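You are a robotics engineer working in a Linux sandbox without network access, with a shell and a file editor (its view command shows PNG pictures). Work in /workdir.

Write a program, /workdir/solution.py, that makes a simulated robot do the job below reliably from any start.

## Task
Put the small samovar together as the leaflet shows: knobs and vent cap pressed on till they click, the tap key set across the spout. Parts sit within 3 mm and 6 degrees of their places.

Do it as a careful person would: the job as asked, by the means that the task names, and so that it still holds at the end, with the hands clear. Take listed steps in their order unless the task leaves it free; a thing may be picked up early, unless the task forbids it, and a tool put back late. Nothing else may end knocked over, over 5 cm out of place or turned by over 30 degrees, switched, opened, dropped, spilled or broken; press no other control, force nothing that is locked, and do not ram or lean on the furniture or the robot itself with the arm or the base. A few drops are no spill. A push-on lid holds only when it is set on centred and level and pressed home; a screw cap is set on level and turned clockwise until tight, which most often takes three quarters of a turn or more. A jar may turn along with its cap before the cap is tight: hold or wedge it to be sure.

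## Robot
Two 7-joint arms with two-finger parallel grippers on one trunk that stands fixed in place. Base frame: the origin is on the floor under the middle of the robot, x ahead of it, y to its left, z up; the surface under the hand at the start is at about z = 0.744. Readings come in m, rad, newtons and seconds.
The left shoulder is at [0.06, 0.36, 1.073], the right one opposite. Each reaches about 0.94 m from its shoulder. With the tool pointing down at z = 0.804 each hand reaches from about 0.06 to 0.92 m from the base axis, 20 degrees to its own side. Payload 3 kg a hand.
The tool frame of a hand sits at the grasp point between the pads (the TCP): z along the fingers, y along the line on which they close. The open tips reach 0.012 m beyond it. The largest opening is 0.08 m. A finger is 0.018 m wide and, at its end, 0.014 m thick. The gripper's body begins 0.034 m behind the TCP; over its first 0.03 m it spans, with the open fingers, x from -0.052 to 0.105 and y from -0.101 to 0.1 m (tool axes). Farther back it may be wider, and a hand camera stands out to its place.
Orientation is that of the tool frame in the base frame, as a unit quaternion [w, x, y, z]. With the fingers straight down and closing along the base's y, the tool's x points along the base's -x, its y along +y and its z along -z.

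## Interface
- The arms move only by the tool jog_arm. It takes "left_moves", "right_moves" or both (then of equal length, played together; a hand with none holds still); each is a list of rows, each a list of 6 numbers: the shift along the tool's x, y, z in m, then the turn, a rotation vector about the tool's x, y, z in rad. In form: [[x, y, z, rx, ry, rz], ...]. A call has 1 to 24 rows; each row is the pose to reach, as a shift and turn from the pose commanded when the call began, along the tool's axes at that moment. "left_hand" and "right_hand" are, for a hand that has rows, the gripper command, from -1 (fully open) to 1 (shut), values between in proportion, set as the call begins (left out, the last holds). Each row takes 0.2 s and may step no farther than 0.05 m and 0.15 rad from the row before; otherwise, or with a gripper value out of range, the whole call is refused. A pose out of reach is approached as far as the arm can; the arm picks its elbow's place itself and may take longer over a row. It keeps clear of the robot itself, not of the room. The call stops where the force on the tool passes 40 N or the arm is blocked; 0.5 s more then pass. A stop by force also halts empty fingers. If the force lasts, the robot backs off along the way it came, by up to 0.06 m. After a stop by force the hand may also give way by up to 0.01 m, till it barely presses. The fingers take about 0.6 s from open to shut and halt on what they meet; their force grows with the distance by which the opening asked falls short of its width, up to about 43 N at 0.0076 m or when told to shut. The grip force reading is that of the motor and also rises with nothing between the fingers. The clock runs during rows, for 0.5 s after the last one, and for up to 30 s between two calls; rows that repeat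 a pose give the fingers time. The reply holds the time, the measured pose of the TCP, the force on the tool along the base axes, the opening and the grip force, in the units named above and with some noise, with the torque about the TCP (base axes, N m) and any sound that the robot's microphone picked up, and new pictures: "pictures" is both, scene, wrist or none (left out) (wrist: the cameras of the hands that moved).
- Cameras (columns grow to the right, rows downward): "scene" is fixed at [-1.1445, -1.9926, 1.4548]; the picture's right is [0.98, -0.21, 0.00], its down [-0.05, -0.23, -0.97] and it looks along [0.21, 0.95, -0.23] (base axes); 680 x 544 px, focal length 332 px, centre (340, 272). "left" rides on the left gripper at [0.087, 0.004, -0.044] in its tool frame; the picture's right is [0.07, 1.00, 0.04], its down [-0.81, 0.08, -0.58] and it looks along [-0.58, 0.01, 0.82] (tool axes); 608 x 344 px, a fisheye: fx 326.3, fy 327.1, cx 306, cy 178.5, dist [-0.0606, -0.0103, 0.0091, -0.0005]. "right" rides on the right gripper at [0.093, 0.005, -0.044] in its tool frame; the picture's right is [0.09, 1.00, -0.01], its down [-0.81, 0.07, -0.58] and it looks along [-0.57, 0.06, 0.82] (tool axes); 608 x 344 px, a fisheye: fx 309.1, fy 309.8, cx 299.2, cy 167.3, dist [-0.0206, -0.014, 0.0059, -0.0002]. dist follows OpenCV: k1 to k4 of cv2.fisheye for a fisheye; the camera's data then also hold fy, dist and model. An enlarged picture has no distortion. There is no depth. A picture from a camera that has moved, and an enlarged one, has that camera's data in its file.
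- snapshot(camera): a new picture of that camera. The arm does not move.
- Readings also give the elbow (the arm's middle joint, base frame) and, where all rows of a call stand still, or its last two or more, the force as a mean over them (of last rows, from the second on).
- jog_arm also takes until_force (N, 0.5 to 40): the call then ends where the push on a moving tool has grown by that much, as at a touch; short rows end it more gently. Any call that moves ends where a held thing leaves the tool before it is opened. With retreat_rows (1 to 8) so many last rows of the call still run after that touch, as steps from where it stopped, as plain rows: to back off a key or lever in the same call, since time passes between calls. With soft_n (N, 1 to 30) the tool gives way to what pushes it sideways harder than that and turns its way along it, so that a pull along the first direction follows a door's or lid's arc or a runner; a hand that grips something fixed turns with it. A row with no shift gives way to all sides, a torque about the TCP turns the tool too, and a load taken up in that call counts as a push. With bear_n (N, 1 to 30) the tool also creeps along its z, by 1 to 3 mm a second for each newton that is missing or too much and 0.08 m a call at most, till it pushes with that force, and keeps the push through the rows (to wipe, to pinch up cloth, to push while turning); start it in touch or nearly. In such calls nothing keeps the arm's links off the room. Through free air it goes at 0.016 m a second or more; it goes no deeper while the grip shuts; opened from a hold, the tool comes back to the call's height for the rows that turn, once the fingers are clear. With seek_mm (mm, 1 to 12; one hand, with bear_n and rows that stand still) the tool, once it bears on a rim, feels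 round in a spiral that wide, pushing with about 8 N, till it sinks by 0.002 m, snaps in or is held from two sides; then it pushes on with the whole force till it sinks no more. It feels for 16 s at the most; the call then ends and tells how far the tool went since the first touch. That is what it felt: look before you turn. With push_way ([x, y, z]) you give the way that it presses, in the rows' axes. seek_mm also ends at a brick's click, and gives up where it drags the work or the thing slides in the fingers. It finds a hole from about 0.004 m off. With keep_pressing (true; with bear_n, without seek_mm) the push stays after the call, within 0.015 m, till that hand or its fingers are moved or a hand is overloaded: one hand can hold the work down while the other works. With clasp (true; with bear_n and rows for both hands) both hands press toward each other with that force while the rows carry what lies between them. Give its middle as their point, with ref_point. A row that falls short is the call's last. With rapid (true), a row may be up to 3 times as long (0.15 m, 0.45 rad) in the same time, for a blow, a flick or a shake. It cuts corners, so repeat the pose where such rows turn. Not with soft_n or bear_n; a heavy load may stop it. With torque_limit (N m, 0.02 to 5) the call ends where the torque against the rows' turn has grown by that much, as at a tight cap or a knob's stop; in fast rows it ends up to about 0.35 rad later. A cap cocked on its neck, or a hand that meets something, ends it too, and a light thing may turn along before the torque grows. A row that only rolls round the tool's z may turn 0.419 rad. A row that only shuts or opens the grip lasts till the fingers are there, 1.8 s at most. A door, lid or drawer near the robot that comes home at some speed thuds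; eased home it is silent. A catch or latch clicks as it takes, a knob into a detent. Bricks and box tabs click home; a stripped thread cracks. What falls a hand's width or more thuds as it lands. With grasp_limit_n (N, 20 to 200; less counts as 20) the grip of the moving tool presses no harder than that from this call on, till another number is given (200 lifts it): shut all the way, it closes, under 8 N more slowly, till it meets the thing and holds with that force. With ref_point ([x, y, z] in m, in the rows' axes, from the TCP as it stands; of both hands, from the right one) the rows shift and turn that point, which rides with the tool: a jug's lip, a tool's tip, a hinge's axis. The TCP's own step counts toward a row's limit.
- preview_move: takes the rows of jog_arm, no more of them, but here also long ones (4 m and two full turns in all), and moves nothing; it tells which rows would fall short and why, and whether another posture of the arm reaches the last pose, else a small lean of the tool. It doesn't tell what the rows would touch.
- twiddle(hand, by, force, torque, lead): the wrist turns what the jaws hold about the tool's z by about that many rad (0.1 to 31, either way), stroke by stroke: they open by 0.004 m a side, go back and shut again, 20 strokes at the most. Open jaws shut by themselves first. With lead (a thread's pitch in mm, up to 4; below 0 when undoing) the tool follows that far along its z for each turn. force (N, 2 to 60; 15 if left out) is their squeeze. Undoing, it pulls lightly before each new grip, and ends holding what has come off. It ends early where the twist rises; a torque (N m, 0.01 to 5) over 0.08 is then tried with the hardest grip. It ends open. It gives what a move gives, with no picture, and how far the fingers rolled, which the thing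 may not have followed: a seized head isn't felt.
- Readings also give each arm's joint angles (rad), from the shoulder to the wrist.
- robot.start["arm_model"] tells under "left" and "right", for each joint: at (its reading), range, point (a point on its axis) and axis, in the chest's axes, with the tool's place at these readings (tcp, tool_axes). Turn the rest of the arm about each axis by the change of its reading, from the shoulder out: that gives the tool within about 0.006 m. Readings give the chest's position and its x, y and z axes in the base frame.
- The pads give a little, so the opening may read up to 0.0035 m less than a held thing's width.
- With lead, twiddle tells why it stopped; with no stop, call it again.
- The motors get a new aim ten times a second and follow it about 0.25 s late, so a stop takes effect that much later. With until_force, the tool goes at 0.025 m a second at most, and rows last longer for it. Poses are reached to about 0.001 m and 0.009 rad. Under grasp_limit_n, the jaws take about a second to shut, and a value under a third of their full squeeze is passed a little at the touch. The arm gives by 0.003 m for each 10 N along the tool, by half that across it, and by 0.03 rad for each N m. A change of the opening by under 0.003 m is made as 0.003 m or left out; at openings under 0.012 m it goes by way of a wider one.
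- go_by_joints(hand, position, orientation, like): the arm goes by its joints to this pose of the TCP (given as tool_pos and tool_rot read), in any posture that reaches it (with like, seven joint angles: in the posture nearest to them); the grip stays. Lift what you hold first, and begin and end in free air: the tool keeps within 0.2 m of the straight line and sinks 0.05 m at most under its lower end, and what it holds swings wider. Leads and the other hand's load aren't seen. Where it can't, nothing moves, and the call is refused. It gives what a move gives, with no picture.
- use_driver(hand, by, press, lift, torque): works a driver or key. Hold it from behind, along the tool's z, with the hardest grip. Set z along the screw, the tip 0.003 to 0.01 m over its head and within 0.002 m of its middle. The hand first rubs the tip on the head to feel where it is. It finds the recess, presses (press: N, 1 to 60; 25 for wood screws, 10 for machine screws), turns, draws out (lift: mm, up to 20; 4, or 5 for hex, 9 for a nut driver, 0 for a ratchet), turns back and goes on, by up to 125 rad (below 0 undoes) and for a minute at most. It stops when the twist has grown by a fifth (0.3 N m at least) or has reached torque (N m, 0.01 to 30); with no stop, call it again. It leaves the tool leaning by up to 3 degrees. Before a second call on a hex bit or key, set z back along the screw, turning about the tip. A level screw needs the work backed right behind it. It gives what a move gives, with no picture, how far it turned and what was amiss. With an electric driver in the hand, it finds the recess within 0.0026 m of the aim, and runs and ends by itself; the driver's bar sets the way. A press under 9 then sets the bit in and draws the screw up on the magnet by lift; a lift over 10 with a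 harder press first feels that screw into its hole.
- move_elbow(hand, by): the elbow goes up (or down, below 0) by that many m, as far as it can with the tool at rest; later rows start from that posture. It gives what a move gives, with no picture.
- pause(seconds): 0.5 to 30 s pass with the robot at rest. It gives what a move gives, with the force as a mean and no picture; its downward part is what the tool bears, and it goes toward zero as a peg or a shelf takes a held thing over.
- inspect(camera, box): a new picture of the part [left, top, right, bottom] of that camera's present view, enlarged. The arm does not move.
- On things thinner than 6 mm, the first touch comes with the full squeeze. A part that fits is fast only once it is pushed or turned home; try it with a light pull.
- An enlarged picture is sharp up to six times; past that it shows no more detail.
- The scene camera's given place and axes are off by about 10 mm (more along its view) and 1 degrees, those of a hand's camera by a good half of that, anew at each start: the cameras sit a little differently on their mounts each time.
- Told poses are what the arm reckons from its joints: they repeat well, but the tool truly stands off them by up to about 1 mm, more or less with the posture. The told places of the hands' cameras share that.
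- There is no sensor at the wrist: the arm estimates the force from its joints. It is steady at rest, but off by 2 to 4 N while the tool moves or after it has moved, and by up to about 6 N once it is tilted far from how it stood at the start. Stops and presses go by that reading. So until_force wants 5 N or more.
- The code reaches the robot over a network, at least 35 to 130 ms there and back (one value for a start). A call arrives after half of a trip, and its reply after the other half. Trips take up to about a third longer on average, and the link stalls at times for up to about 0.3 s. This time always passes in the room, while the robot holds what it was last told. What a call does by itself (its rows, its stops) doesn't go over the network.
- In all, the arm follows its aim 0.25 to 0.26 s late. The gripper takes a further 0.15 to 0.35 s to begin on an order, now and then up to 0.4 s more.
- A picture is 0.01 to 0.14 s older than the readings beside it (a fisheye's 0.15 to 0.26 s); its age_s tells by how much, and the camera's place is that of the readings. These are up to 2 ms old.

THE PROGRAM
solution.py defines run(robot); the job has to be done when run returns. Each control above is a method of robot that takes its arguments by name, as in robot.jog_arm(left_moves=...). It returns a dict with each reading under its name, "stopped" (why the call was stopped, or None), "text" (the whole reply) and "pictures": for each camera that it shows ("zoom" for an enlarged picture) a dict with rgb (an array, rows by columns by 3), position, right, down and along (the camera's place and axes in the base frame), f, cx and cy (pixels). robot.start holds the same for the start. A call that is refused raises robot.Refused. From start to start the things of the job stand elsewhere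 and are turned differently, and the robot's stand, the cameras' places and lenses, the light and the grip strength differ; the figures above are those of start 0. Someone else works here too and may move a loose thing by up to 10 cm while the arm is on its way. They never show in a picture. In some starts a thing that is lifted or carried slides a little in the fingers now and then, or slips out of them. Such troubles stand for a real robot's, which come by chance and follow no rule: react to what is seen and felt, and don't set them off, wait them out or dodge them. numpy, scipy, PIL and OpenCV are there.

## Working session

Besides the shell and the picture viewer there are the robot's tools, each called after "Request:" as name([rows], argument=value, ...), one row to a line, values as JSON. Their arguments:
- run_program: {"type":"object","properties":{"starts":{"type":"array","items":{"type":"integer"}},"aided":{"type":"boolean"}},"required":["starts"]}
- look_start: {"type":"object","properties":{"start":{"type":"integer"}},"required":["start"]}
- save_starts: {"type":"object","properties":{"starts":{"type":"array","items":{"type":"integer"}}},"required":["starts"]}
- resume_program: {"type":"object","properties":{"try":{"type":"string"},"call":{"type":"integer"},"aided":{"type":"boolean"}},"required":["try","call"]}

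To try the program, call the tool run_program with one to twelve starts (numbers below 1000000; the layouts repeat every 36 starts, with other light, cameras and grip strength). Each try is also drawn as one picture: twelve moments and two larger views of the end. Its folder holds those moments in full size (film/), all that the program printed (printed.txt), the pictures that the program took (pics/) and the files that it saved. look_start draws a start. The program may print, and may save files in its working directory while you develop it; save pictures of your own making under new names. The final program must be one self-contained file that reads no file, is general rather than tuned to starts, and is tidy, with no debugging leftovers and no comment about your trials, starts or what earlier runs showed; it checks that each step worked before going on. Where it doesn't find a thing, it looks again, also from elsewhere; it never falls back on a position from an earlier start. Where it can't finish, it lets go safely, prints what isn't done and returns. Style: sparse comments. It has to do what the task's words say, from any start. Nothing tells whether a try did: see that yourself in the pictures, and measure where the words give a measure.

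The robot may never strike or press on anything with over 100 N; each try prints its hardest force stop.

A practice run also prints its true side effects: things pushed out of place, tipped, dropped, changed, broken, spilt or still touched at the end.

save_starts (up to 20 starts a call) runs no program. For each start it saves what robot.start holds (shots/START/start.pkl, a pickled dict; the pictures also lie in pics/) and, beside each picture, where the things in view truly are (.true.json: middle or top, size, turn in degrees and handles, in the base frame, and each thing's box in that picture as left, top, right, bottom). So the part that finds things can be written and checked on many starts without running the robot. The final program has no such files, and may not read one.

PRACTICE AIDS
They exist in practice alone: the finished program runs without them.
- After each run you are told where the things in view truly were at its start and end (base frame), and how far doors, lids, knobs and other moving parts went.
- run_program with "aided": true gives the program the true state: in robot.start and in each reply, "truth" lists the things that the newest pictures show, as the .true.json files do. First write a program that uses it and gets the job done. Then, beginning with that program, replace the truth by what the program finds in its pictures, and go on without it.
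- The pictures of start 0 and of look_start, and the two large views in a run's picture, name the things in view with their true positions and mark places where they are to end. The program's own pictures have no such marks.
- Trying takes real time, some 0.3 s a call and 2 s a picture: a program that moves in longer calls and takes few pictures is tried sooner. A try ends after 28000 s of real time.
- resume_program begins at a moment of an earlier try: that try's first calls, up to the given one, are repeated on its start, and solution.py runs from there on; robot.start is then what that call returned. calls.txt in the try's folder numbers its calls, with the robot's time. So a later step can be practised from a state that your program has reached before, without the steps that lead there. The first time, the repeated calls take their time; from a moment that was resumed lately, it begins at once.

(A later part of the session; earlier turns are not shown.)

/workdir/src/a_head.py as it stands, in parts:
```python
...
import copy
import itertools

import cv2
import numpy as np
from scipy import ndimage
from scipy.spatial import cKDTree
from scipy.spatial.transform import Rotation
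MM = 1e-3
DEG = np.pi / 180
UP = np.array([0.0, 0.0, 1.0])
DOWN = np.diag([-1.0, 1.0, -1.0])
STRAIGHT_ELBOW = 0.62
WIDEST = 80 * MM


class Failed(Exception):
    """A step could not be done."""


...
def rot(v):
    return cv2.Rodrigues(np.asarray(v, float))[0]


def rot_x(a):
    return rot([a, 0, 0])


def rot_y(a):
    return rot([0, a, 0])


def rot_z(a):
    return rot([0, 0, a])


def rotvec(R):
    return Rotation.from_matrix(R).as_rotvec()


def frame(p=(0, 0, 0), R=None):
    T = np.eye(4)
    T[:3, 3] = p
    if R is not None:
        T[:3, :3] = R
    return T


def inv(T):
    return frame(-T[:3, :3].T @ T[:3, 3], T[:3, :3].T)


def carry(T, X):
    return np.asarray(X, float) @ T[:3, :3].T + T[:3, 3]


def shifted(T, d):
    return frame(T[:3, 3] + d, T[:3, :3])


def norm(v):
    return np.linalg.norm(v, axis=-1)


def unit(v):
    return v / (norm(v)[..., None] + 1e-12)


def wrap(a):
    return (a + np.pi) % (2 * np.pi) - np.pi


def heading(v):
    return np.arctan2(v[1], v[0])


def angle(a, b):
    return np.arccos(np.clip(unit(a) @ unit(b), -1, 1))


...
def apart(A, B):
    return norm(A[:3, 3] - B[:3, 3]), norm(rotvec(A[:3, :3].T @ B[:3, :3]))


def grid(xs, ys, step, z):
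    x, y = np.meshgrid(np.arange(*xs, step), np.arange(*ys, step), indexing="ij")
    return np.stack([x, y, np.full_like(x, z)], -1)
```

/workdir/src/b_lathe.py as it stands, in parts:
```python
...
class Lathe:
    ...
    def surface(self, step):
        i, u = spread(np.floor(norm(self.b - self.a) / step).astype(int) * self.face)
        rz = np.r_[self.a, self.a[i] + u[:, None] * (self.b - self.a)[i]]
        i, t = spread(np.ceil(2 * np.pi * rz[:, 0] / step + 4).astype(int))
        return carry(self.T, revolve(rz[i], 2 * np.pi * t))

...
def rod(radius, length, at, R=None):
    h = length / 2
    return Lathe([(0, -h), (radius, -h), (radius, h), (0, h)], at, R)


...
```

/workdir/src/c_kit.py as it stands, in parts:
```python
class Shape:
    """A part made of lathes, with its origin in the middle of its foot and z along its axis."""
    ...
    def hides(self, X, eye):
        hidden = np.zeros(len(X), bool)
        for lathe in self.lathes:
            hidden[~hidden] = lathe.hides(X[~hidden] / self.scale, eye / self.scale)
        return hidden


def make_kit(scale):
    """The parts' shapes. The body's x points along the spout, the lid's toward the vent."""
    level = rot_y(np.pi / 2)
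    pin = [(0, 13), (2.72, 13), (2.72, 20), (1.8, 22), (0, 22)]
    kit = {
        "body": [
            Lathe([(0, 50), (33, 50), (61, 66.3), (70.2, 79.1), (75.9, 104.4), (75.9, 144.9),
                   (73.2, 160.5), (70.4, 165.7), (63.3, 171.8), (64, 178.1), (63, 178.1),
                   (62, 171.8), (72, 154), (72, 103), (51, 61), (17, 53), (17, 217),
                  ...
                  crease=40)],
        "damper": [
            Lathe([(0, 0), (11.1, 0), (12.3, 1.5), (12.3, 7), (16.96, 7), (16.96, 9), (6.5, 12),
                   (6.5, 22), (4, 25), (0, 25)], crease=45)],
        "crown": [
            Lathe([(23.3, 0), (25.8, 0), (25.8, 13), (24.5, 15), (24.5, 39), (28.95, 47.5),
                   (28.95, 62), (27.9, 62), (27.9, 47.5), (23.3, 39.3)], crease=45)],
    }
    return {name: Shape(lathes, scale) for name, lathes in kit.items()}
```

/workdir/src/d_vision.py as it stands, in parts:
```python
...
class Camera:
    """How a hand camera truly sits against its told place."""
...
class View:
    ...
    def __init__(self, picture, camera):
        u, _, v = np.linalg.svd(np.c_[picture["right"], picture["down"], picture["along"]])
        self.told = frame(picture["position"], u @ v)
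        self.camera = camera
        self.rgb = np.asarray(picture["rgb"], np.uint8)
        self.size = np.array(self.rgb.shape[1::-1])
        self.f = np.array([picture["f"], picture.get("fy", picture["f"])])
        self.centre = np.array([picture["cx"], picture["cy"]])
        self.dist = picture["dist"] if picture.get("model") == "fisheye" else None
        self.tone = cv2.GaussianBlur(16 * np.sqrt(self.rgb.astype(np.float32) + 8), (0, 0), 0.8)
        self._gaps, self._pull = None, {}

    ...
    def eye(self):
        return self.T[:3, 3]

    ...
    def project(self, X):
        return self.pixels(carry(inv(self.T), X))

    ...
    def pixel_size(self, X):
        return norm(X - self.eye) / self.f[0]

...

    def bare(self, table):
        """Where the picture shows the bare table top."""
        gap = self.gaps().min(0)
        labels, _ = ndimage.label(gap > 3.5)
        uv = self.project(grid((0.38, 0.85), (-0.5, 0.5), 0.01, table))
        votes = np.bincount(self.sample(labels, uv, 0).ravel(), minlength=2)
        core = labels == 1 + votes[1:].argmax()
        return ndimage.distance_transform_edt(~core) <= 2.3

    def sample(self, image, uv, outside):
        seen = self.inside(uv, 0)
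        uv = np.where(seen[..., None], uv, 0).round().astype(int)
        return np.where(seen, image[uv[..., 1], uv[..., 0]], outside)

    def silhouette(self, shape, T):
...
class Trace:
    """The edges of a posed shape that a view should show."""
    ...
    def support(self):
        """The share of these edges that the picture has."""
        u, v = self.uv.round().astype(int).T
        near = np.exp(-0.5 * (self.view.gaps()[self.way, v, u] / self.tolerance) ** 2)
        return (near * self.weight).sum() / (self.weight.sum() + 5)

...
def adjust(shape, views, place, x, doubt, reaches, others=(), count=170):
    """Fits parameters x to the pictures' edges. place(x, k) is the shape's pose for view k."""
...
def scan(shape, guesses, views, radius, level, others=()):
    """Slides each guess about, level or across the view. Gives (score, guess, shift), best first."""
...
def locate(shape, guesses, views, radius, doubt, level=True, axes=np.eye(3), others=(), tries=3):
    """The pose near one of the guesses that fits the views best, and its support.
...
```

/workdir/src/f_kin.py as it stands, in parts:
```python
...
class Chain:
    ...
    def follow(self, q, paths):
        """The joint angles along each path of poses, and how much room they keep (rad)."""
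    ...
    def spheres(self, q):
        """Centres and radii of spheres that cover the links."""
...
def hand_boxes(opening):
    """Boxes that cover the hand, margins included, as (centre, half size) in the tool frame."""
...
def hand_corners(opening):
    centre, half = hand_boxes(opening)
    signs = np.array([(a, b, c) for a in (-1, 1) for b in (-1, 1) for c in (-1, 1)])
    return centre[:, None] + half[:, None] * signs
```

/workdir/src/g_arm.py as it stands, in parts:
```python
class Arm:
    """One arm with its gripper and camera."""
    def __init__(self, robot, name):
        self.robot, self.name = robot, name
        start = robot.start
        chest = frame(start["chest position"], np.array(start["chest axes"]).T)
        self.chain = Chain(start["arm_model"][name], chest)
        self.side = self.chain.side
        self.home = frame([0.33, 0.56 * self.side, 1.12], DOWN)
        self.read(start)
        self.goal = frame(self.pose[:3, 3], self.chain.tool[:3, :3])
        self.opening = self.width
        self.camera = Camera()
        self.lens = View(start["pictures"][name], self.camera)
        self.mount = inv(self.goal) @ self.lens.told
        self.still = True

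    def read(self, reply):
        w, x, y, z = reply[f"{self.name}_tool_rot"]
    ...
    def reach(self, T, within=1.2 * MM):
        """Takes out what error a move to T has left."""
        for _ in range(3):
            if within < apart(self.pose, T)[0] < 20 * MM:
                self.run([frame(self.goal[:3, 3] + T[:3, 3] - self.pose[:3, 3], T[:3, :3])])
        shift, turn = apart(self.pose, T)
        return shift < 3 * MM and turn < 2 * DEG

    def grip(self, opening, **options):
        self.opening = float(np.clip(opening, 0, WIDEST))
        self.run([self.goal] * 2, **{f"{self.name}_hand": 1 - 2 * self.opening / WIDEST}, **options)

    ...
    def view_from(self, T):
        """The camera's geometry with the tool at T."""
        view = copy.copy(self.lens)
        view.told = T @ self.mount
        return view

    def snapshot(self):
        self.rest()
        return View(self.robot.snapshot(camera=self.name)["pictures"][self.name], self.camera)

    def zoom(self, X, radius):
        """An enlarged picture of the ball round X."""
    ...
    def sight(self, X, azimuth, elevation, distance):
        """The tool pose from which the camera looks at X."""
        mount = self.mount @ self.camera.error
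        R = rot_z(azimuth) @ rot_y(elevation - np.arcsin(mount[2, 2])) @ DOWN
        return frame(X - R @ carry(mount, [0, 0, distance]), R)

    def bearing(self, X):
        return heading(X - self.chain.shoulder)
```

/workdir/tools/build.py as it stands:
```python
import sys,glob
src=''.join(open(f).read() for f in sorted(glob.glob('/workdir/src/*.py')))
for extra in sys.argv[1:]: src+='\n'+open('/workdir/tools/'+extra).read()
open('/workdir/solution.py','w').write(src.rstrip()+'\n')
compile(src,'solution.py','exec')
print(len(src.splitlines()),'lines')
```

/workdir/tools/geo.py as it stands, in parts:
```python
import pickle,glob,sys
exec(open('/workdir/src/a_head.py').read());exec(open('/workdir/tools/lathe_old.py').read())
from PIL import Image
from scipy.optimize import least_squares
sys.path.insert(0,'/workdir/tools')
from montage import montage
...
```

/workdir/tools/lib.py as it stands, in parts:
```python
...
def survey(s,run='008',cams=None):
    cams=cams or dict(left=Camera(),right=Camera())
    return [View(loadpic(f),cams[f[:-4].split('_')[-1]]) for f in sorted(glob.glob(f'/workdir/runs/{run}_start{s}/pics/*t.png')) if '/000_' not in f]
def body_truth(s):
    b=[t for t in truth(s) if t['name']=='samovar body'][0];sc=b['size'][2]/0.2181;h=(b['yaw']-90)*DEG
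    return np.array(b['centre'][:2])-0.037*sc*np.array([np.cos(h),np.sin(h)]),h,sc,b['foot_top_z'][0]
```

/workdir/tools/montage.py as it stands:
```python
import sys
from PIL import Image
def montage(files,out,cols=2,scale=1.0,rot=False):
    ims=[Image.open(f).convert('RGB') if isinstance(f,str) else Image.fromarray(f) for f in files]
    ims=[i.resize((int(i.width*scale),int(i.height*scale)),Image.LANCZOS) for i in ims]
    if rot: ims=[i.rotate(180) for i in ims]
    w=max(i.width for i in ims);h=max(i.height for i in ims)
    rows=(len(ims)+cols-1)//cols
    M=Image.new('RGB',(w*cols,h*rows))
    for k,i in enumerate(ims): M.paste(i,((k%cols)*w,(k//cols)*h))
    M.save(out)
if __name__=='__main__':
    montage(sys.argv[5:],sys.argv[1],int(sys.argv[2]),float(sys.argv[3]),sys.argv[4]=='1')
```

View /workdir/view/m1.png

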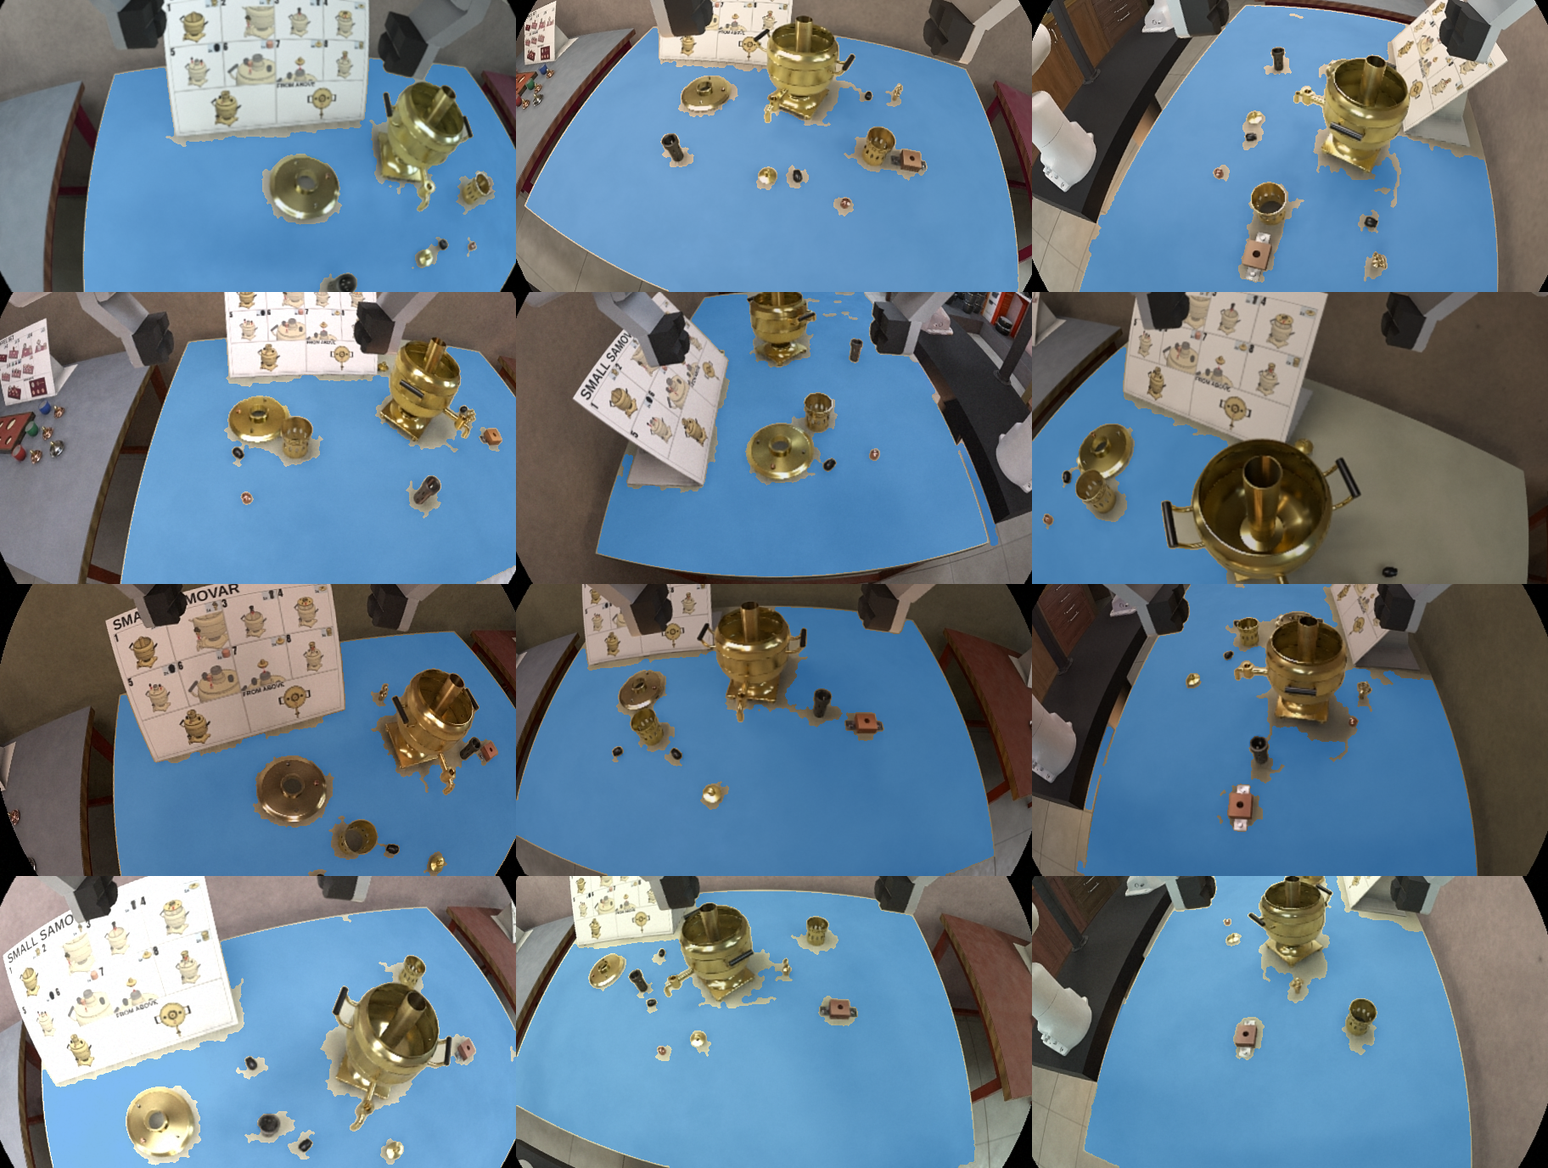

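```bash
cd /workdir && python - <<'E'
s=open('src/d_vision.py').read()
a=s.index("    def bare(self, table):");b=s.index("    def sample(self")
s=s[:a]+'''    def bare(self):
        """Where a whole picture shows the bare table top."""
        if self._bare is None:
            fine, broad = (norm(np.concatenate(np.gradient(tone, axis=(0, 1)), 2))
                           for tone in (self.tone, cv2.GaussianBlur(self.tone, (0, 0), 2.5)))
            sharp = cv2.GaussianBlur(fine - 1.15 * broad, (0, 0), 0.7) > max(1.3, 2.2 * np.percentile(fine, 25))
            labels, n = ndimage.label(ndimage.distance_transform_edt(~sharp) > 3.5)
            votes = np.bincount(self.sample(labels, self.project(grid(*WORK_AREA, 0.01, TABLE_GUESS)), 0).ravel(),
                                minlength=n + 1)
            votes[0] = 0
            tones = np.array([ndimage.mean(self.tone[..., c], labels, np.arange(n + 1)) for c in range(3)]).T
            main = tones[votes.argmax()]
            alike = (norm(unit(tones) - unit(main)) < 0.015) & (np.abs(norm(tones) / norm(main) - 1) < 0.15)
            core = ((np.bincount(labels.ravel()) > 5000) & (votes > 40) & alike)[labels]
            self._bare = ndimage.distance_transform_edt(~core) <= 3 if core.any() else core
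        return self._bare

'''+s[b:]
s=s.replace("self._gaps, self._pull = None, {}","self._gaps, self._bare, self._pull = None, None, {}")
s+='''def relief(views, table):
    """Cells of the table top, and how high what stands on each may be."""
    cells = grid(*TABLE_AREA, CELL, table)
    heights = np.zeros(cells.shape[:2])
    solid = np.ones(heights.shape, bool)
    for level in np.r_[5:70:5, 70:301:15] * MM:
        for view in views:
            solid[solid] = ~view.sample(view.bare(), view.project(cells[solid] + level * UP), False)
        heights[solid] = level
    return cells, heights


def on_bare(X, views):
    """The share of these points that lie before bare table in the pictures."""
    return np.mean([view.sample(view.bare(), view.project(X), False) for view in views])


def calibrate(shape, T, views, reaches):
    """Fits an upright shape's place and size along with the cameras' seats. Gives its pose and scale."""
    cameras = list(dict.fromkeys(view.camera for view in views))

    def pose(x):
        return frame(T[:3, 3] + x[:3], rot_z(x[3]) @ T[:3, :3])

    def error(x, camera):
        e = x[5 + 6 * cameras.index(camera):][:6]
        return frame(e[:3], rot(e[3:]))

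    def place(x, k):
        view = views[k]
        return view.T @ inv(view.told @ error(x, view.camera)) @ pose(x) @ np.diag([1 + x[4]] * 3 + [1])

    x = np.concatenate([np.zeros(5)] + [np.r_[c.error[:3, 3], rotvec(c.error[:3, :3])] for c in cameras])
    doubt = np.r_[0.03, 0.03, 0.02, 0.3, 0.05, np.tile([5 * MM, 5 * MM, 12 * MM] + [0.6 * DEG] * 3, len(cameras))]
    x = adjust(shape, views, place, x, doubt, reaches, count=240)
    for camera in cameras:
        camera.error = error(x, camera)
    return pose(x), shape.scale * (1 + x[4])


def find_body(views):
    """A first pose and scale of the body, from whole pictures."""
    cells, heights = relief(views, TABLE_GUESS)
    r = CELL * norm(np.mgrid[-30:31, -30:31].T)
    tall = cv2.filter2D((heights > 0.14) * 1.0, -1, (r < 0.03) / (r < 0.03).sum())
    alone = cv2.filter2D((heights < 0.07) * 1.0, -1, (r > 0.08) / (r > 0.08).sum())
    spot = cells.reshape(-1, 3)[(tall * alone).argmax()]
    lathes = make_kit(1.0)["body"].lathes
    trunks = [Shape(lathes[:1], scale) for scale in (0.92, 0.96, 1.0, 1.04, 1.08)]
    (_, T, shift), trunk = max(((scan(trunk, [frame(spot + z * UP) for z in (-0.01, 0, 0.01)], views, 0.05, True)[0],
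                                 trunk) for trunk in trunks), key=lambda f: f[0][0])
    T, scale = calibrate(trunk, shifted(T, shift), views, (10, 10, 8, 8, 6, 6, 4, 4, 3, 3))
    trunk, fittings = Shape(lathes[:1], scale), Shape(lathes[1:], scale)
    turns = scan(fittings, [T @ frame(R=rot_z(a * DEG)) for a in range(0, 360, 4)], views, 0, True, [(trunk, T)])
    T = max(turns, key=lambda f: f[0] - on_bare(carry(f[1], fittings.cloud), views))[1]
    return calibrate(Shape(lathes, scale), T, views, (6, 4, 4, 3, 3, 2))


'''
open('src/d_vision.py','w').write(s)
s=open('src/a_head.py').read()
s=s.replace("WIDEST = 80 * MM\n","WIDEST = 80 * MM\nTABLE_GUESS = 0.74\nTABLE_AREA = (0.32, 1.08), (-0.66, 0.66)\nWORK_AREA = (0.38, 0.88), (-0.5, 0.5)\nCELL = 4 * MM\n")
open('src/a_head.py','w').write(s)
E
cd tools && cat > t9.py <<'E'
from lib import *
ims=[]
for s in range(12):
    cams=dict(left=Camera(),right=Camera());V=survey(s,cams=cams);t0=time.time()
    T,scale=find_body(V);body=make_kit(scale)['body']
    xy,h,sc,tz=body_truth(s)
    print(s,np.round((T[:3,3]-np.r_[xy,tz])*1000,1),'yaw %.1f scale %.3f %.3f t %.1f'%(wrap(heading(T[:3,0])-h)/DEG,scale,sc,time.time()-t0),np.round([Trace(body,T,v).support() for v in V],2),[np.round(c.error[:3,3]*1000,1) for c in cams.values()])
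    cells,H=relief(V,T[2,3])
    im=cv2.applyColorMap((np.sqrt(H/0.3)*255).astype(np.uint8),cv2.COLORMAP_TURBO)[...,::-1].copy();ims.append(im)
montage(ims,'../view/m1.png',3,1.5,True)
E
python t9.py
```

```text
0 [ -1.5 -12.7 -16. ] yaw -2.6 scale 1.020 0.977 t 2.3 [0.56 0.72 0.53 0.43 0.76 0.36] [array([ 0.2,  7.5, -3.5]), array([-0.6, -6.7,  7.1])]
1 [-1.6 -0.8 10.5] yaw -0.4 scale 1.014 1.027 t 2.3 [0.62 0.75 0.74 0.49 0.73 0.68] [array([ 1.1, -5.5, -3.7]), array([ 0.3,  2.8, -9.3])]
2 [ 0.1  0.4 -2.4] yaw 0.1 scale 0.944 0.954 t 2.5 [0.58 0.81 0.74 0.53 0.74 0.68] [array([-0.2, -3.4, -7.9]), array([ 2.6, -0.9, -8.9])]
3 [-1.3 -0.2  4.3] yaw -0.4 scale 1.044 1.055 t 2.6 [0.8  0.82 0.77 0.75 0.78 0.75] [array([ 0.6,  1.8, -2.9]), array([-3.9, -2.7,  0.9])]
4 [-1.4 -0.7 10.1] yaw -0.2 scale 0.986 0.995 t 2.4 [0.76 0.73 0.76 0.81 0.8  0.73] [array([  0.1,  -1. , -14.6]), array([ 2.8, -2.9, -2. ])]
5 [-1.9 -0.5  3.9] yaw 0.5 scale 1.025 1.036 t 2.4 [0.62 0.77 0.75 0.54 0.79 0.74] [array([ 2.2, -1.6, -5.3]), array([ 1.7, -1. , -5. ])]
6 [0.7 2.2 2. ] yaw 0.5 scale 0.980 0.986 t 2.4 [0.79 0.83 0.74 0.73 0.8  0.78] [array([ 0.5,  2.5, -0.2]), array([-2.4, -2.4, -0.2])]
7 [-0.   0.1  1.7] yaw -0.4 scale 1.009 1.013 t 2.3 [0.61 0.8  0.8  0.61 0.81 0.  ] [array([-1.7,  0.3,  1. ]), array([-4.9,  2.5,  6.7])]
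8 [-1.6  0.5  9.3] yaw -0.3 scale 1.030 1.041 t 2.4 [0.68 0.8  0.78 0.68 0.82 0.77] [array([-5.1, -1.8, -8.9]), array([ 1. ,  0.2, -1.4])]
9 [-1.2  1.  -4.4] yaw 0.4 scale 0.922 0.931 t 2.4 [0.52 0.79 0.75 0.43 0.75 0.7 ] [array([ 1.7,  0.1, -2.4]), array([ 2.3, -0.6,  0. ])]
10 [-1.1  0.6  5.5] yaw -0.5 scale 0.921 0.931 t 2.4 [0.78 0.81 0.65 0.76 0.79 0.81] [array([-8.8, -0.6, -2.9]), array([ 4.3, -2.2, -7. ])]
11 [-0.9  0.8  3.8] yaw -0.4 scale 0.990 1.000 t 2.3 [0.73 0.81 0.7  0.79 0.8  0.76] [array([-3.6, -3. , -6.3]), array([ 0.6,  0.3, -2.9])]
```

View /workdir/view/m1.png

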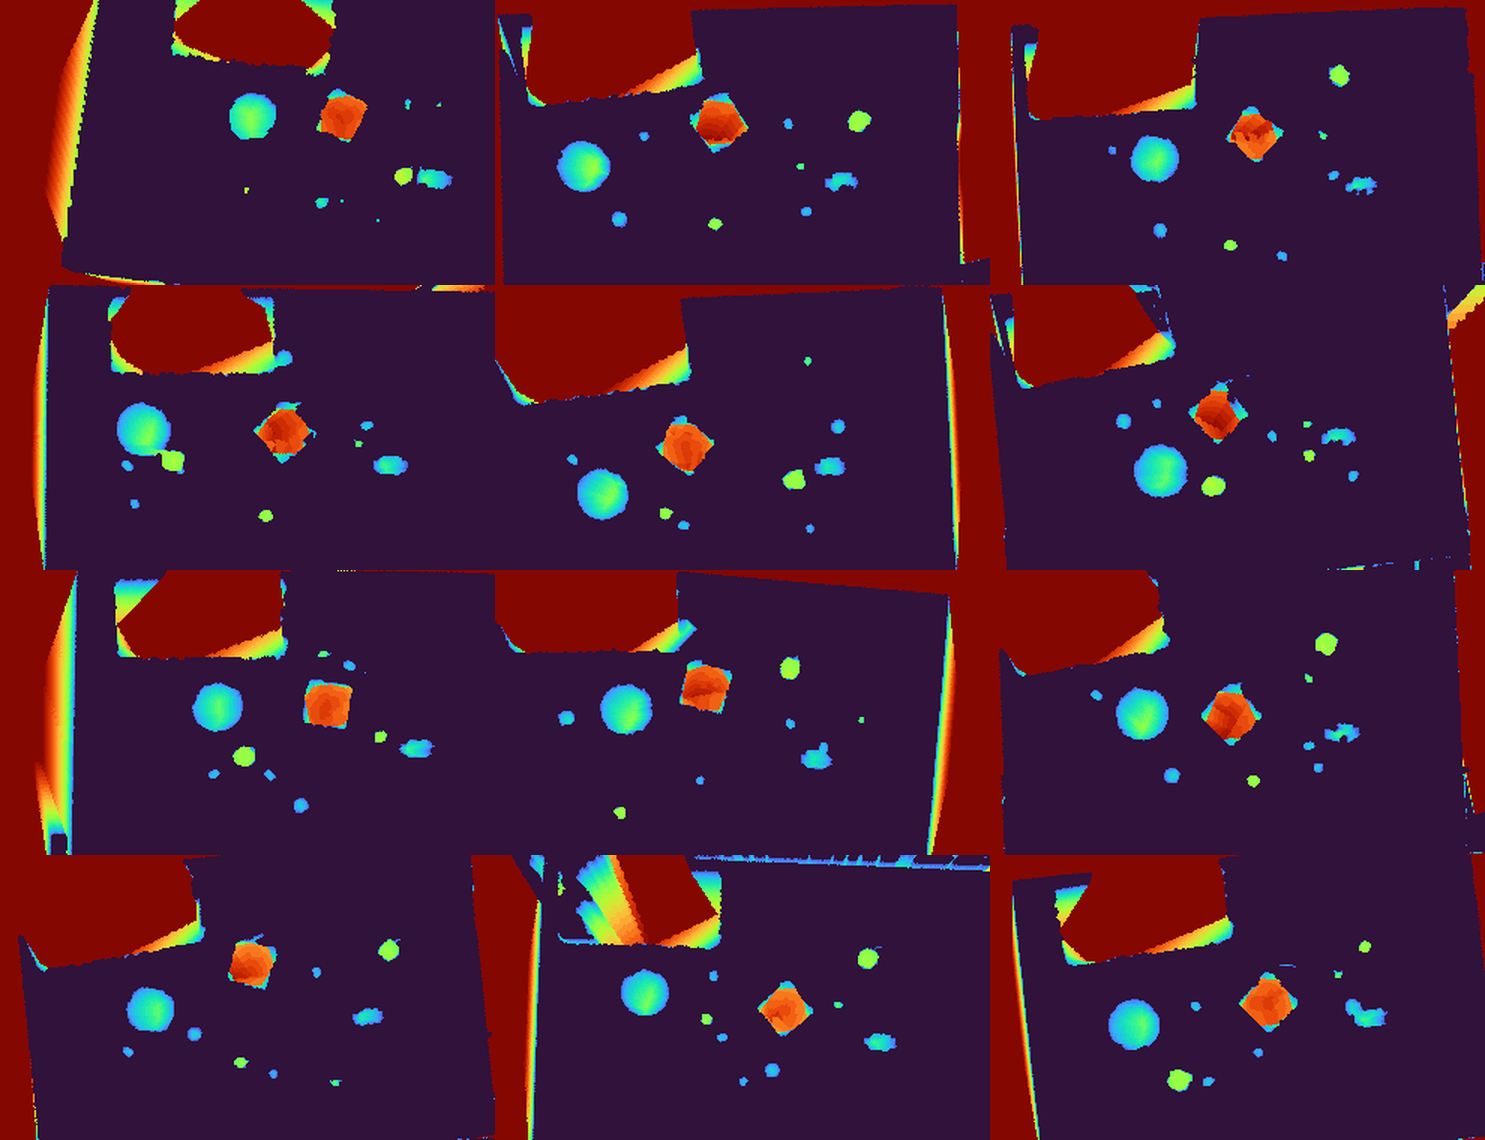

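```bash
cd /workdir && python - <<'E'
s=open('src/d_vision.py').read()
s=s.replace('''def calibrate(shape, T, views, reaches):
    """Fits an upright shape's place and size along with the cameras' seats. Gives its pose and scale."""''','''def sighting(shape, T, view):
    """Where one picture alone puts a shape that is roughly at T."""
    ray = unit(carry(T, shape.middle) - view.eye)
    guesses = [shifted(T, d * MM * ray) for d in (0, -12, 12, -24, 24)]
    return locate(shape, guesses, [view], 30 * MM, (20, 20, 20, 0.5, 0.5, 3), level=False, tries=2)


def calibrate(shape, T, views, reaches, sightings=()):
    """Fits an upright shape's place and size along with the cameras' seats. Gives its pose and scale."""''')
s=s.replace('''    x = adjust(shape, views, place, x, doubt, reaches, count=240)
''','''    if sightings:
        x = least_squares(misfit, x, x_scale=doubt, loss="soft_l1").x
    x = adjust(shape, views, place, x, doubt, reaches, count=240)
''')
s=s.replace('''    x = np.concatenate([np.zeros(5)]''','''    def misfit(x):
        X = shape.corners[::50]
        return np.concatenate([x / doubt] + [
            (view.project(carry(place(x, k), X)) - view.project(carry(seen, X))).ravel()
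            * support ** 2 * view.pixel_size(T[:3, 3]) / MM
            for k, (view, (seen, support)) in enumerate(zip(views, sightings))])

    x = np.concatenate([np.zeros(5)]''')
open('src/d_vision.py','w').write(s)
s=open('src/a_head.py').read()
s=s.replace("from scipy.spatial import cKD","from scipy.optimize import least_squares\nfrom scipy.spatial import cKD").replace("import itertools\n","import itertools\nfrom collections import namedtuple\n")
open('src/a_head.py','w').write(s)
s=open('src/c_kit.py').read()
s=s.replace('''    }
    return {name''','''    }
    kit["trim"] = [rod(61, 16, (0, 0, 8)), rod(38, 34, (0, 0, 33)), rod(8, 30, (140, 0, 80), level),
                   rod(10, 42, (146, 0, 62))] + [
        rod(7, 46, (x, 88 * y, 134), rot_x(-y * 38 * DEG)) for x in (-20, 20) for y in (-1, 1)]
    return {name''')
s=s.replace('''def make_kit(scale):''','''# In mm: the height of the grip and of the lowest fingertip over the part's foot, the width there and
# how far the part slides onto its seat. rests: the tilts at which it can lie, in degrees.
Part = namedtuple("Part", "grip floor width travel rests count")
PARTS = {
    "key": Part(35, 24, 32.8, 22, (0, 80, 103), 1),
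    "basket": Part(57, 52, 33.9, 50, (0, 85.5, 180), 1),
    "lid": Part(26, 19.5, 44.0, 47, (0,), 1),
    "knob": Part(13, 2.5, 17.9, 9, (90, 0, 180), 2),
    "cap": Part(7, 2.5, 16.9, 8, (0, 90, 180), 1),
    "damper": Part(18, 13, 13.0, 7, (0, 141), 1),
    "crown": Part(55, 44, 57.9, 63, (0, 86.2, 180), 1),
}


def make_kit(scale):''')
s=s.replace('''        return hidden

''','''        return hidden

    def lying(self, spot, yaw, tilt):
        """The pose with its middle over a spot on a level surface."""
        R = rot_z(yaw) @ rot_y(tilt)
        return frame(spot - np.r_[(R @ self.middle)[:2], (self.corners @ R[2]).min()], R)

''',1)
open('src/c_kit.py','w').write(s)
E
cat > src/h_room.py <<'E'
# ---------------------------------------------------------------- the room

class Thing:
    """A part and where it is."""

    def __init__(self, name, shape, T):
        self.name, self.shape, self.T = name, shape, T
        self.seated = False

    @property
    def middle(self):
        return carry(self.T, self.shape.middle)

    @property
    def cloud(self):
        return carry(self.T, self.shape.cloud)


class Obstacles:
    """Points that the hand, its load and the arm must keep off."""

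    def __init__(self, points, table):
        self.points, self.table, self.tree = points, table, cKDTree(points)

    def gap(self, X, limit):
        near = self.tree.query(X, distance_upper_bound=limit)[0]
        return np.minimum(np.minimum(near, limit), X[..., 2] - self.table)

    def hand_gap(self, T, opening, limit=20 * MM):
        centre, half = hand_boxes(opening)
        local = carry(inv(T), self.points)
        near = (local > (centre - half).min(0) - limit) & (local < (centre + half).max(0) + limit)
        gap = norm(np.maximum(np.abs(local[near.all(1), None] - centre) - half, 0)).min(initial=limit)
        return min(gap, 4 * (carry(T, hand_corners(opening))[..., 2].min() - self.table))

    def passable(self, path, opening, load, margin):
        """Whether a path keeps the margin, or nearly as much as its ends do."""
        def gap(T):
            gaps = [self.hand_gap(T, opening, margin)]
            return min(gaps + ([] if load is None else [self.gap(carry(T, load), margin).min()]))

        ends = [(T, gap(T)) for T in (path[0], path[-1])]
        for T in path[1:-1]:
            needed = min(g + 0.1 * apart(T, end)[0] for end, g in ends)
            if gap(T) < 0.7 * min(needed, margin) - MM:
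                return False
        return True

    def in_sight(self, X, eye, radius):
        """Whether the line from the eye to the ball round X is free."""
        steps = np.arange(radius + 12 * MM, norm(eye - X), 4 * MM)[:, None]
        return self.tree.query(X + steps * unit(eye - X))[0].min(initial=1) > 10 * MM


def leaflet_points(cells, blocked):
    """The leaflet is a sheet that leans back from the straight front of a large blocked region."""
    far = cells[:, 0, 0] > 0.66
    x, y = cells[far, 0, 0][blocked[far].argmax(0)], cells[0, :, 1]
    inner = (x > 0.68) & (x < 1.0)
    if inner.sum() < 10:
        return np.zeros((0, 3))
    x, y = x[inner], y[inner]
    lines = [(slope, a - slope * b) for slope in np.arange(-0.6, 0.6, 0.02) for a, b in zip(x[::4], y[::4])]
    line = max(lines, key=lambda line: (np.abs(np.polyval(line, y) - x) < 6 * MM).sum())
    y = y[np.abs(np.polyval(line, y) - x) < 20 * MM]
    y = np.arange(y.min() - CELL, y.max() + 3 * CELL, 2 * CELL)
    foot = np.c_[np.polyval(line, y), y, 0 * y + cells[0, 0, 2]]
    back = 0.52 * unit(np.array([1, -line[0], 0]))
    levels = np.arange(0, 0.29, 0.01)
    return np.concatenate([foot + z * (UP + back) for z in levels]
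                          + [foot[[0, -1]] + z * UP + d * back for z in levels for d in np.arange(z, 0.36, 0.02)])


def thinned(path):
    kept = [path[0]]
    for T, after in zip(path[1:], path[2:]):
        shift, turn = apart(kept[-1], after)
        bent = angle(T[:3, 3] - kept[-1][:3, 3], after[:3, 3] - T[:3, 3]) > 0.3
        if shift > 44 * MM or turn > 0.135 or (bent and apart(kept[-1], T)[0] > MM):
            kept.append(T)
    return kept + [path[-1]]


class Room:
    """What stands on the table, how to look at it and how to get the arms round it."""

    def __init__(self, robot):
        self.arms = [Arm(robot, name) for name in ("left", "right")]
        self.table = TABLE_GUESS
        self.kit, self.body, self.things = None, None, []
        self.clutter = grid(*TABLE_AREA, 0.02, TABLE_GUESS + 0.28)
        self.spots = np.zeros((0, 3))

    def obstacles(self, without=None):
        points = [self.clutter] + [thing.cloud for thing in self.things if thing is not without]
        if self.body:
            points.append(carry(self.body.T, self.kit["trim"].cloud))
        return Obstacles(np.concatenate(points), self.table)

    def links_clear(self, arm, track, obstacles):
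        centres, radii = arm.chain.spheres(track)
        other = self.arms[arm is self.arms[0]]
        theirs, sizes = other.chain.spheres(other.q[None])
        return ((obstacles.gap(centres, 0.12) > radii + 8 * MM).all()
                and (norm(centres[:, :, None] - theirs[0]) > radii[:, None] + sizes + 0.03).all()
                and centres[:, :9, 0].min() > 0.16 and centres[..., 0].max() < 0.97)

    def route(self, arm, start, q, goal, opening, obstacles, load=None, margin=20 * MM):
        """A free path between two tool poses and the joint angles at its end, or None."""
        top = max(start[2, 3], goal[2, 3])
        high = max(top + 0.02, self.table + 0.3)
        ways = [(0, 0), (top, 0), (top + 0.05, 0), (top, 0.6), (high, 0), (high, 0.6), (high + 0.07, 0),
                (high + 0.07, 0.5), (high + 0.07, -0.5), (high + 0.07, 1.2)]
        paths = np.concatenate([arm.chain.paths(start, goal[None], *way) for way in ways])
        for path, track, room in zip(paths, *arm.chain.follow(q, paths)):
            if (room.min() > min(0.05, room[0] - 0.01) and room.min() > -0.5
                    and self.links_clear(arm, track, obstacles)
                    and obstacles.passable(path, opening, load, margin)):
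                return thinned(path), track[-1]
        return None

    def go(self, arm, goal, margin=20 * MM):
        """Takes the hand to a pose. False if there is no way."""
        shift, turn = apart(arm.goal, goal)
        if shift < 3 * MM and turn < DEG:
            return True
        load = arm.load and carry(arm.hold, arm.load.shape.cloud)
        opening = arm.width if arm.load else arm.opening
        found = self.route(arm, arm.goal, arm.q, goal, opening, self.obstacles(arm.load), load, margin)
        if found is None:
            return False
        stop = arm.run(found[0][1:])
        if stop or not arm.reach(goal):
            raise Failed(f"the {arm.name} arm did not get there ({stop or 'it fell short'})")
        return True

    def park(self, arm):
        if not self.go(arm, arm.home):
            top = max(arm.goal[2, 3], self.table + 0.36)
            arm.run([shifted(arm.goal, (top - arm.goal[2, 3]) * UP)], until_force=15)
            if not self.go(arm, arm.home):
                arm.unwind()

    def make_way(self, arm):
        self.park(self.arms[arm is self.arms[0]])

    def nearest_arms(self, X):
        return sorted(self.arms, key=lambda arm: norm(X - arm.chain.shoulder) + 0.3 * norm(X - arm.pose[:3, 3]))

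    def overview(self, offset=0.0):
        """Whole pictures of the table from all sides."""
        views = []
        for arm in self.arms:
            self.make_way(arm)
            if arm.opening < WIDEST - MM:
                arm.grip(WIDEST)
            for x, y, turn in ((0.38, 0.25, 0), (0.66, 0.12, -20), (0.68, 0.5, -90)):
                R = rot_z(arm.side * turn * DEG)
                if self.go(arm, frame([x, arm.side * y, 1.15] + arm.side * offset * R[:, 1], R @ DOWN)):
                    views.append(arm.snapshot())
        return views

    def survey(self, views):
        """Maps what is in the way. Gives the cells that hold something not yet known."""
        cells, heights = relief(views, self.table)
        wide = ndimage.binary_opening(np.pad(heights > 0, 12, constant_values=True), np.ones((11, 11)))
        labels, _ = ndimage.label(wide[12:-12, 12:-12] & ~self.covered(cells))
        blocked = np.isin(labels, labels[(heights > 0.29) & (labels > 0)])
        rest = (heights > 0) & ~ndimage.binary_dilation(blocked, iterations=2) & ~self.covered(cells)
        rest &= cells[..., 0] < 0.98
        self.clutter = np.concatenate([leaflet_points(cells, blocked)] + [
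            cells[rest & (heights >= z)] + z * UP for z in np.arange(5, 70, 6) * MM])
        self.spots = cells[ndimage.distance_transform_edt(np.pad(~blocked, 1))[1:-1, 1:-1] * CELL > 0.09]
        return cells, rest

    def covered(self, cells):
        clouds = [thing.cloud for thing in self.things] + [carry(self.body.T, self.kit["trim"].cloud)]
        points = np.concatenate(clouds)
        low = np.concatenate([cloud[:, 2] < self.table + (0.02 if thing is self.body else 0.07)
                              for thing, cloud in zip(self.things + [self.body], clouds)])
        return cKDTree(points[low, :2]).query(cells[..., :2], distance_upper_bound=0.01)[0] < 8 * MM

    def measure_body(self, offset):
        """Finds the body, and by it the table's height, the parts' size and how the cameras sit."""
        for arm in self.arms:
            arm.camera.error = np.eye(4)
        overview = self.overview(offset)
        self.set_body(*find_body(overview))
        self.survey(overview)
        views = []
        for arm in self.arms[::-1]:
            self.make_way(arm)
            for turn, elevation, distance in ((60, 30, 0.36), (40, 70, 0.25), (-50, 50, 0.24),
                                              (-15, 15, 0.24), (0, 50, 0.42)):
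                for ease in (0, 0.25, 0.5, 0.75, 1):
                    azimuth = arm.bearing(self.body.middle) - arm.side * turn * (1 - ease) * DEG
                    pitch = (elevation + ease * (40 - elevation)) * DEG
                    if self.go(arm, arm.sight(self.body.middle, azimuth, pitch, distance + 0.04 * ease), 40 * MM):
                        views.append(arm.zoom(self.body.middle, 0.14))
                        break
        shape, T = self.body.shape, self.body.T
        sightings = [sighting(shape, T, view) for view in views]
        self.set_body(*calibrate(shape, T, views, (6, 4, 3, 2, 2), sightings))
        supports = [Trace(self.body.shape, self.body.T, view).support() for view in views]
        if len(views) < 7 or np.sort(supports)[1] < 0.45:
            raise Failed("the body could not be measured")
        return overview

    def set_body(self, T, scale):
        self.kit, self.table = make_kit(scale), T[2, 3]
        self.body = Thing("body", self.kit["body"], T)
        self.body.seated = True
        self.things = [self.body]

    def peer(self, X, radius, distance, turns=(0, 40, -40, 80, -80, 120, -120), elevations=(50, 70, 35)):
        """An enlarged picture of the ball round X from where nothing hides it, or None."""
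        obstacles = self.obstacles()
        for arm in self.arms:
            view = arm.view_from(arm.pose)
            ray = X - view.eye
            if (angle(ray, view.T[:3, 2]) < 24 * DEG and norm(ray) < 1.4 * distance and angle(ray, -UP) < 55 * DEG
                    and obstacles.in_sight(X, view.eye, radius / 2)):
                return arm.zoom(X, radius)
        for elevation, arm, turn in itertools.product(elevations, self.nearest_arms(X), turns):
            T = arm.sight(X, arm.bearing(X) - arm.side * turn * DEG, elevation * DEG, distance)
            if obstacles.in_sight(X, arm.view_from(T).eye, radius / 2) and self.can_stand(arm, T, obstacles):
                self.make_way(arm)
                if self.go(arm, T):
                    return arm.zoom(X, radius)
        return None

    def can_stand(self, arm, T, obstacles):
        return obstacles.hand_gap(T, arm.opening) >= 20 * MM and arm.room_at(T[None])[0] > 0.08

    def take_stock(self, overview):
        """Looks closely at whatever the whole pictures show on the table."""
        self.things = [thing for thing in self.things
                       if thing.seated or on_bare(thing.cloud, overview) < 0.04]
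        cells, unknown = self.survey(overview)
        closeups = []
        while unknown.any() and len(self.things) <= sum(part.count for part in PARTS.values()):
            depth = ndimage.gaussian_filter(ndimage.distance_transform_edt(unknown), 1) * unknown
            spot, size = cells.reshape(-1, 3)[depth.argmax()], depth.max() * CELL
            if size < 2 * MM:
                break
            view = next((view for X, view in closeups if norm(X - spot) < 25 * MM), None)
            view = view or self.peer(spot + 20 * MM * UP, 55 * MM + size / 2, 0.3)
            if view:
                closeups.append((spot, view))
                thing = self.identify(spot, view, overview)
                if thing:
                    self.things.append(thing)
                    unknown &= ~self.covered(cells)
            unknown &= norm(cells - spot) > max(size, 10 * MM) + CELL
        self.survey(overview)

    def identify(self, spot, view, overview):
        """The part that stands or lies at this spot, or None."""
        best, best_score = None, 0.5
        others = [(thing.shape, thing.T) for thing in self.things if norm(thing.middle - spot) < 0.1]
        for name, part in PARTS.items():
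            shape = self.kit[name]
            for tilt in part.rests:
                count = 1 if tilt % 180 == 0 and name not in ("key", "lid") else 24
                guesses = [shape.lying(spot, 2 * np.pi * k / count, tilt * DEG) for k in range(count)]
                if min(on_bare(carry(T, shape.cloud[::9]), overview) for T in guesses) > 0.5:
                    continue
                T, support = locate(shape, guesses, [view], 18 * MM, ON_TABLE, others=others, tries=2)
                score = support - 2 * on_bare(carry(T, shape.cloud), overview)
                taken = any(norm(thing.middle - carry(T, shape.middle)) < 15 * MM for thing in self.things)
                if score > best_score and not taken and coloured_like(name, shape, T, view):
                    best, best_score = Thing(name, shape, T), score
        return best


def coloured_like(name, shape, T, view):
    """Whether the pixels within a shape are dark or not, as that part is."""
    inside = view.silhouette(shape, T) > 0
    if inside.sum() < 50:
        return False
    light = np.median(view.rgb[inside], axis=0) / (np.median(view.rgb[~inside], axis=0) + 1)
    return light.max() < 0.62 if name in ("knob", "basket") else light.max() > 0.42


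E
python - <<'E'
s=open('/workdir/src/g_arm.py').read()
s=s.replace('''        self.still = True

    def read''','''        self.posture = self.chain.follow(self.q, self.chain.paths(self.goal, self.home[None], 0))[0][0, -1]
        self.load, self.hold = None, None

    def read''')
s=s.replace('''    def grip(self''','''    def unwind(self):
        """Goes home by the joints, into the posture it had there at first."""
        self.read(self.robot.go_by_joints(hand=self.name, position=self.home[:3, 3].tolist(),
                                          orientation=[0, 0, 1, 0], like=self.posture.tolist()))
        self.goal = self.pose

    def room_at(self, poses):
        """How far from their limits the joints would be at each pose (rad)."""
        room = self.chain.follow(self.posture, self.chain.paths(self.home, poses, 0)[:, 8:31])[1]
        return np.where(room.min(1) > -1, room[:, -1], -1)

    def grip(self''')
open('/workdir/src/g_arm.py','w').write(s)
s=open('/workdir/src/a_head.py').read()
s=s.replace("CELL = 4 * MM\n","CELL = 4 * MM\nON_TABLE = (20, 20, 0.01, 0.01, 0.01, 20)\n")
open('/workdir/src/a_head.py','w').write(s)
E
cat > tools/x_stock.py <<'E'
def run(robot):
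    import pickle,time
    room=Room(robot);t0=time.process_time()
    for arm in room.arms: room.park(arm)
    ov=room.measure_body(0.0)
    t1=time.process_time()
    room.take_stock(ov)
    print(sorted(t.name for t in room.things),'%.0f %.0f'%(t1-t0,time.process_time()-t1))
    pickle.dump(dict(things=[(t.name,t.T) for t in room.things],scale=room.body.shape.scale,cams={a.name:a.camera.error for a in room.arms},clutter=room.clutter),open('state.pkl','wb'))
E
python tools/build.py x_stock.py
```

```text
1103 lines
```

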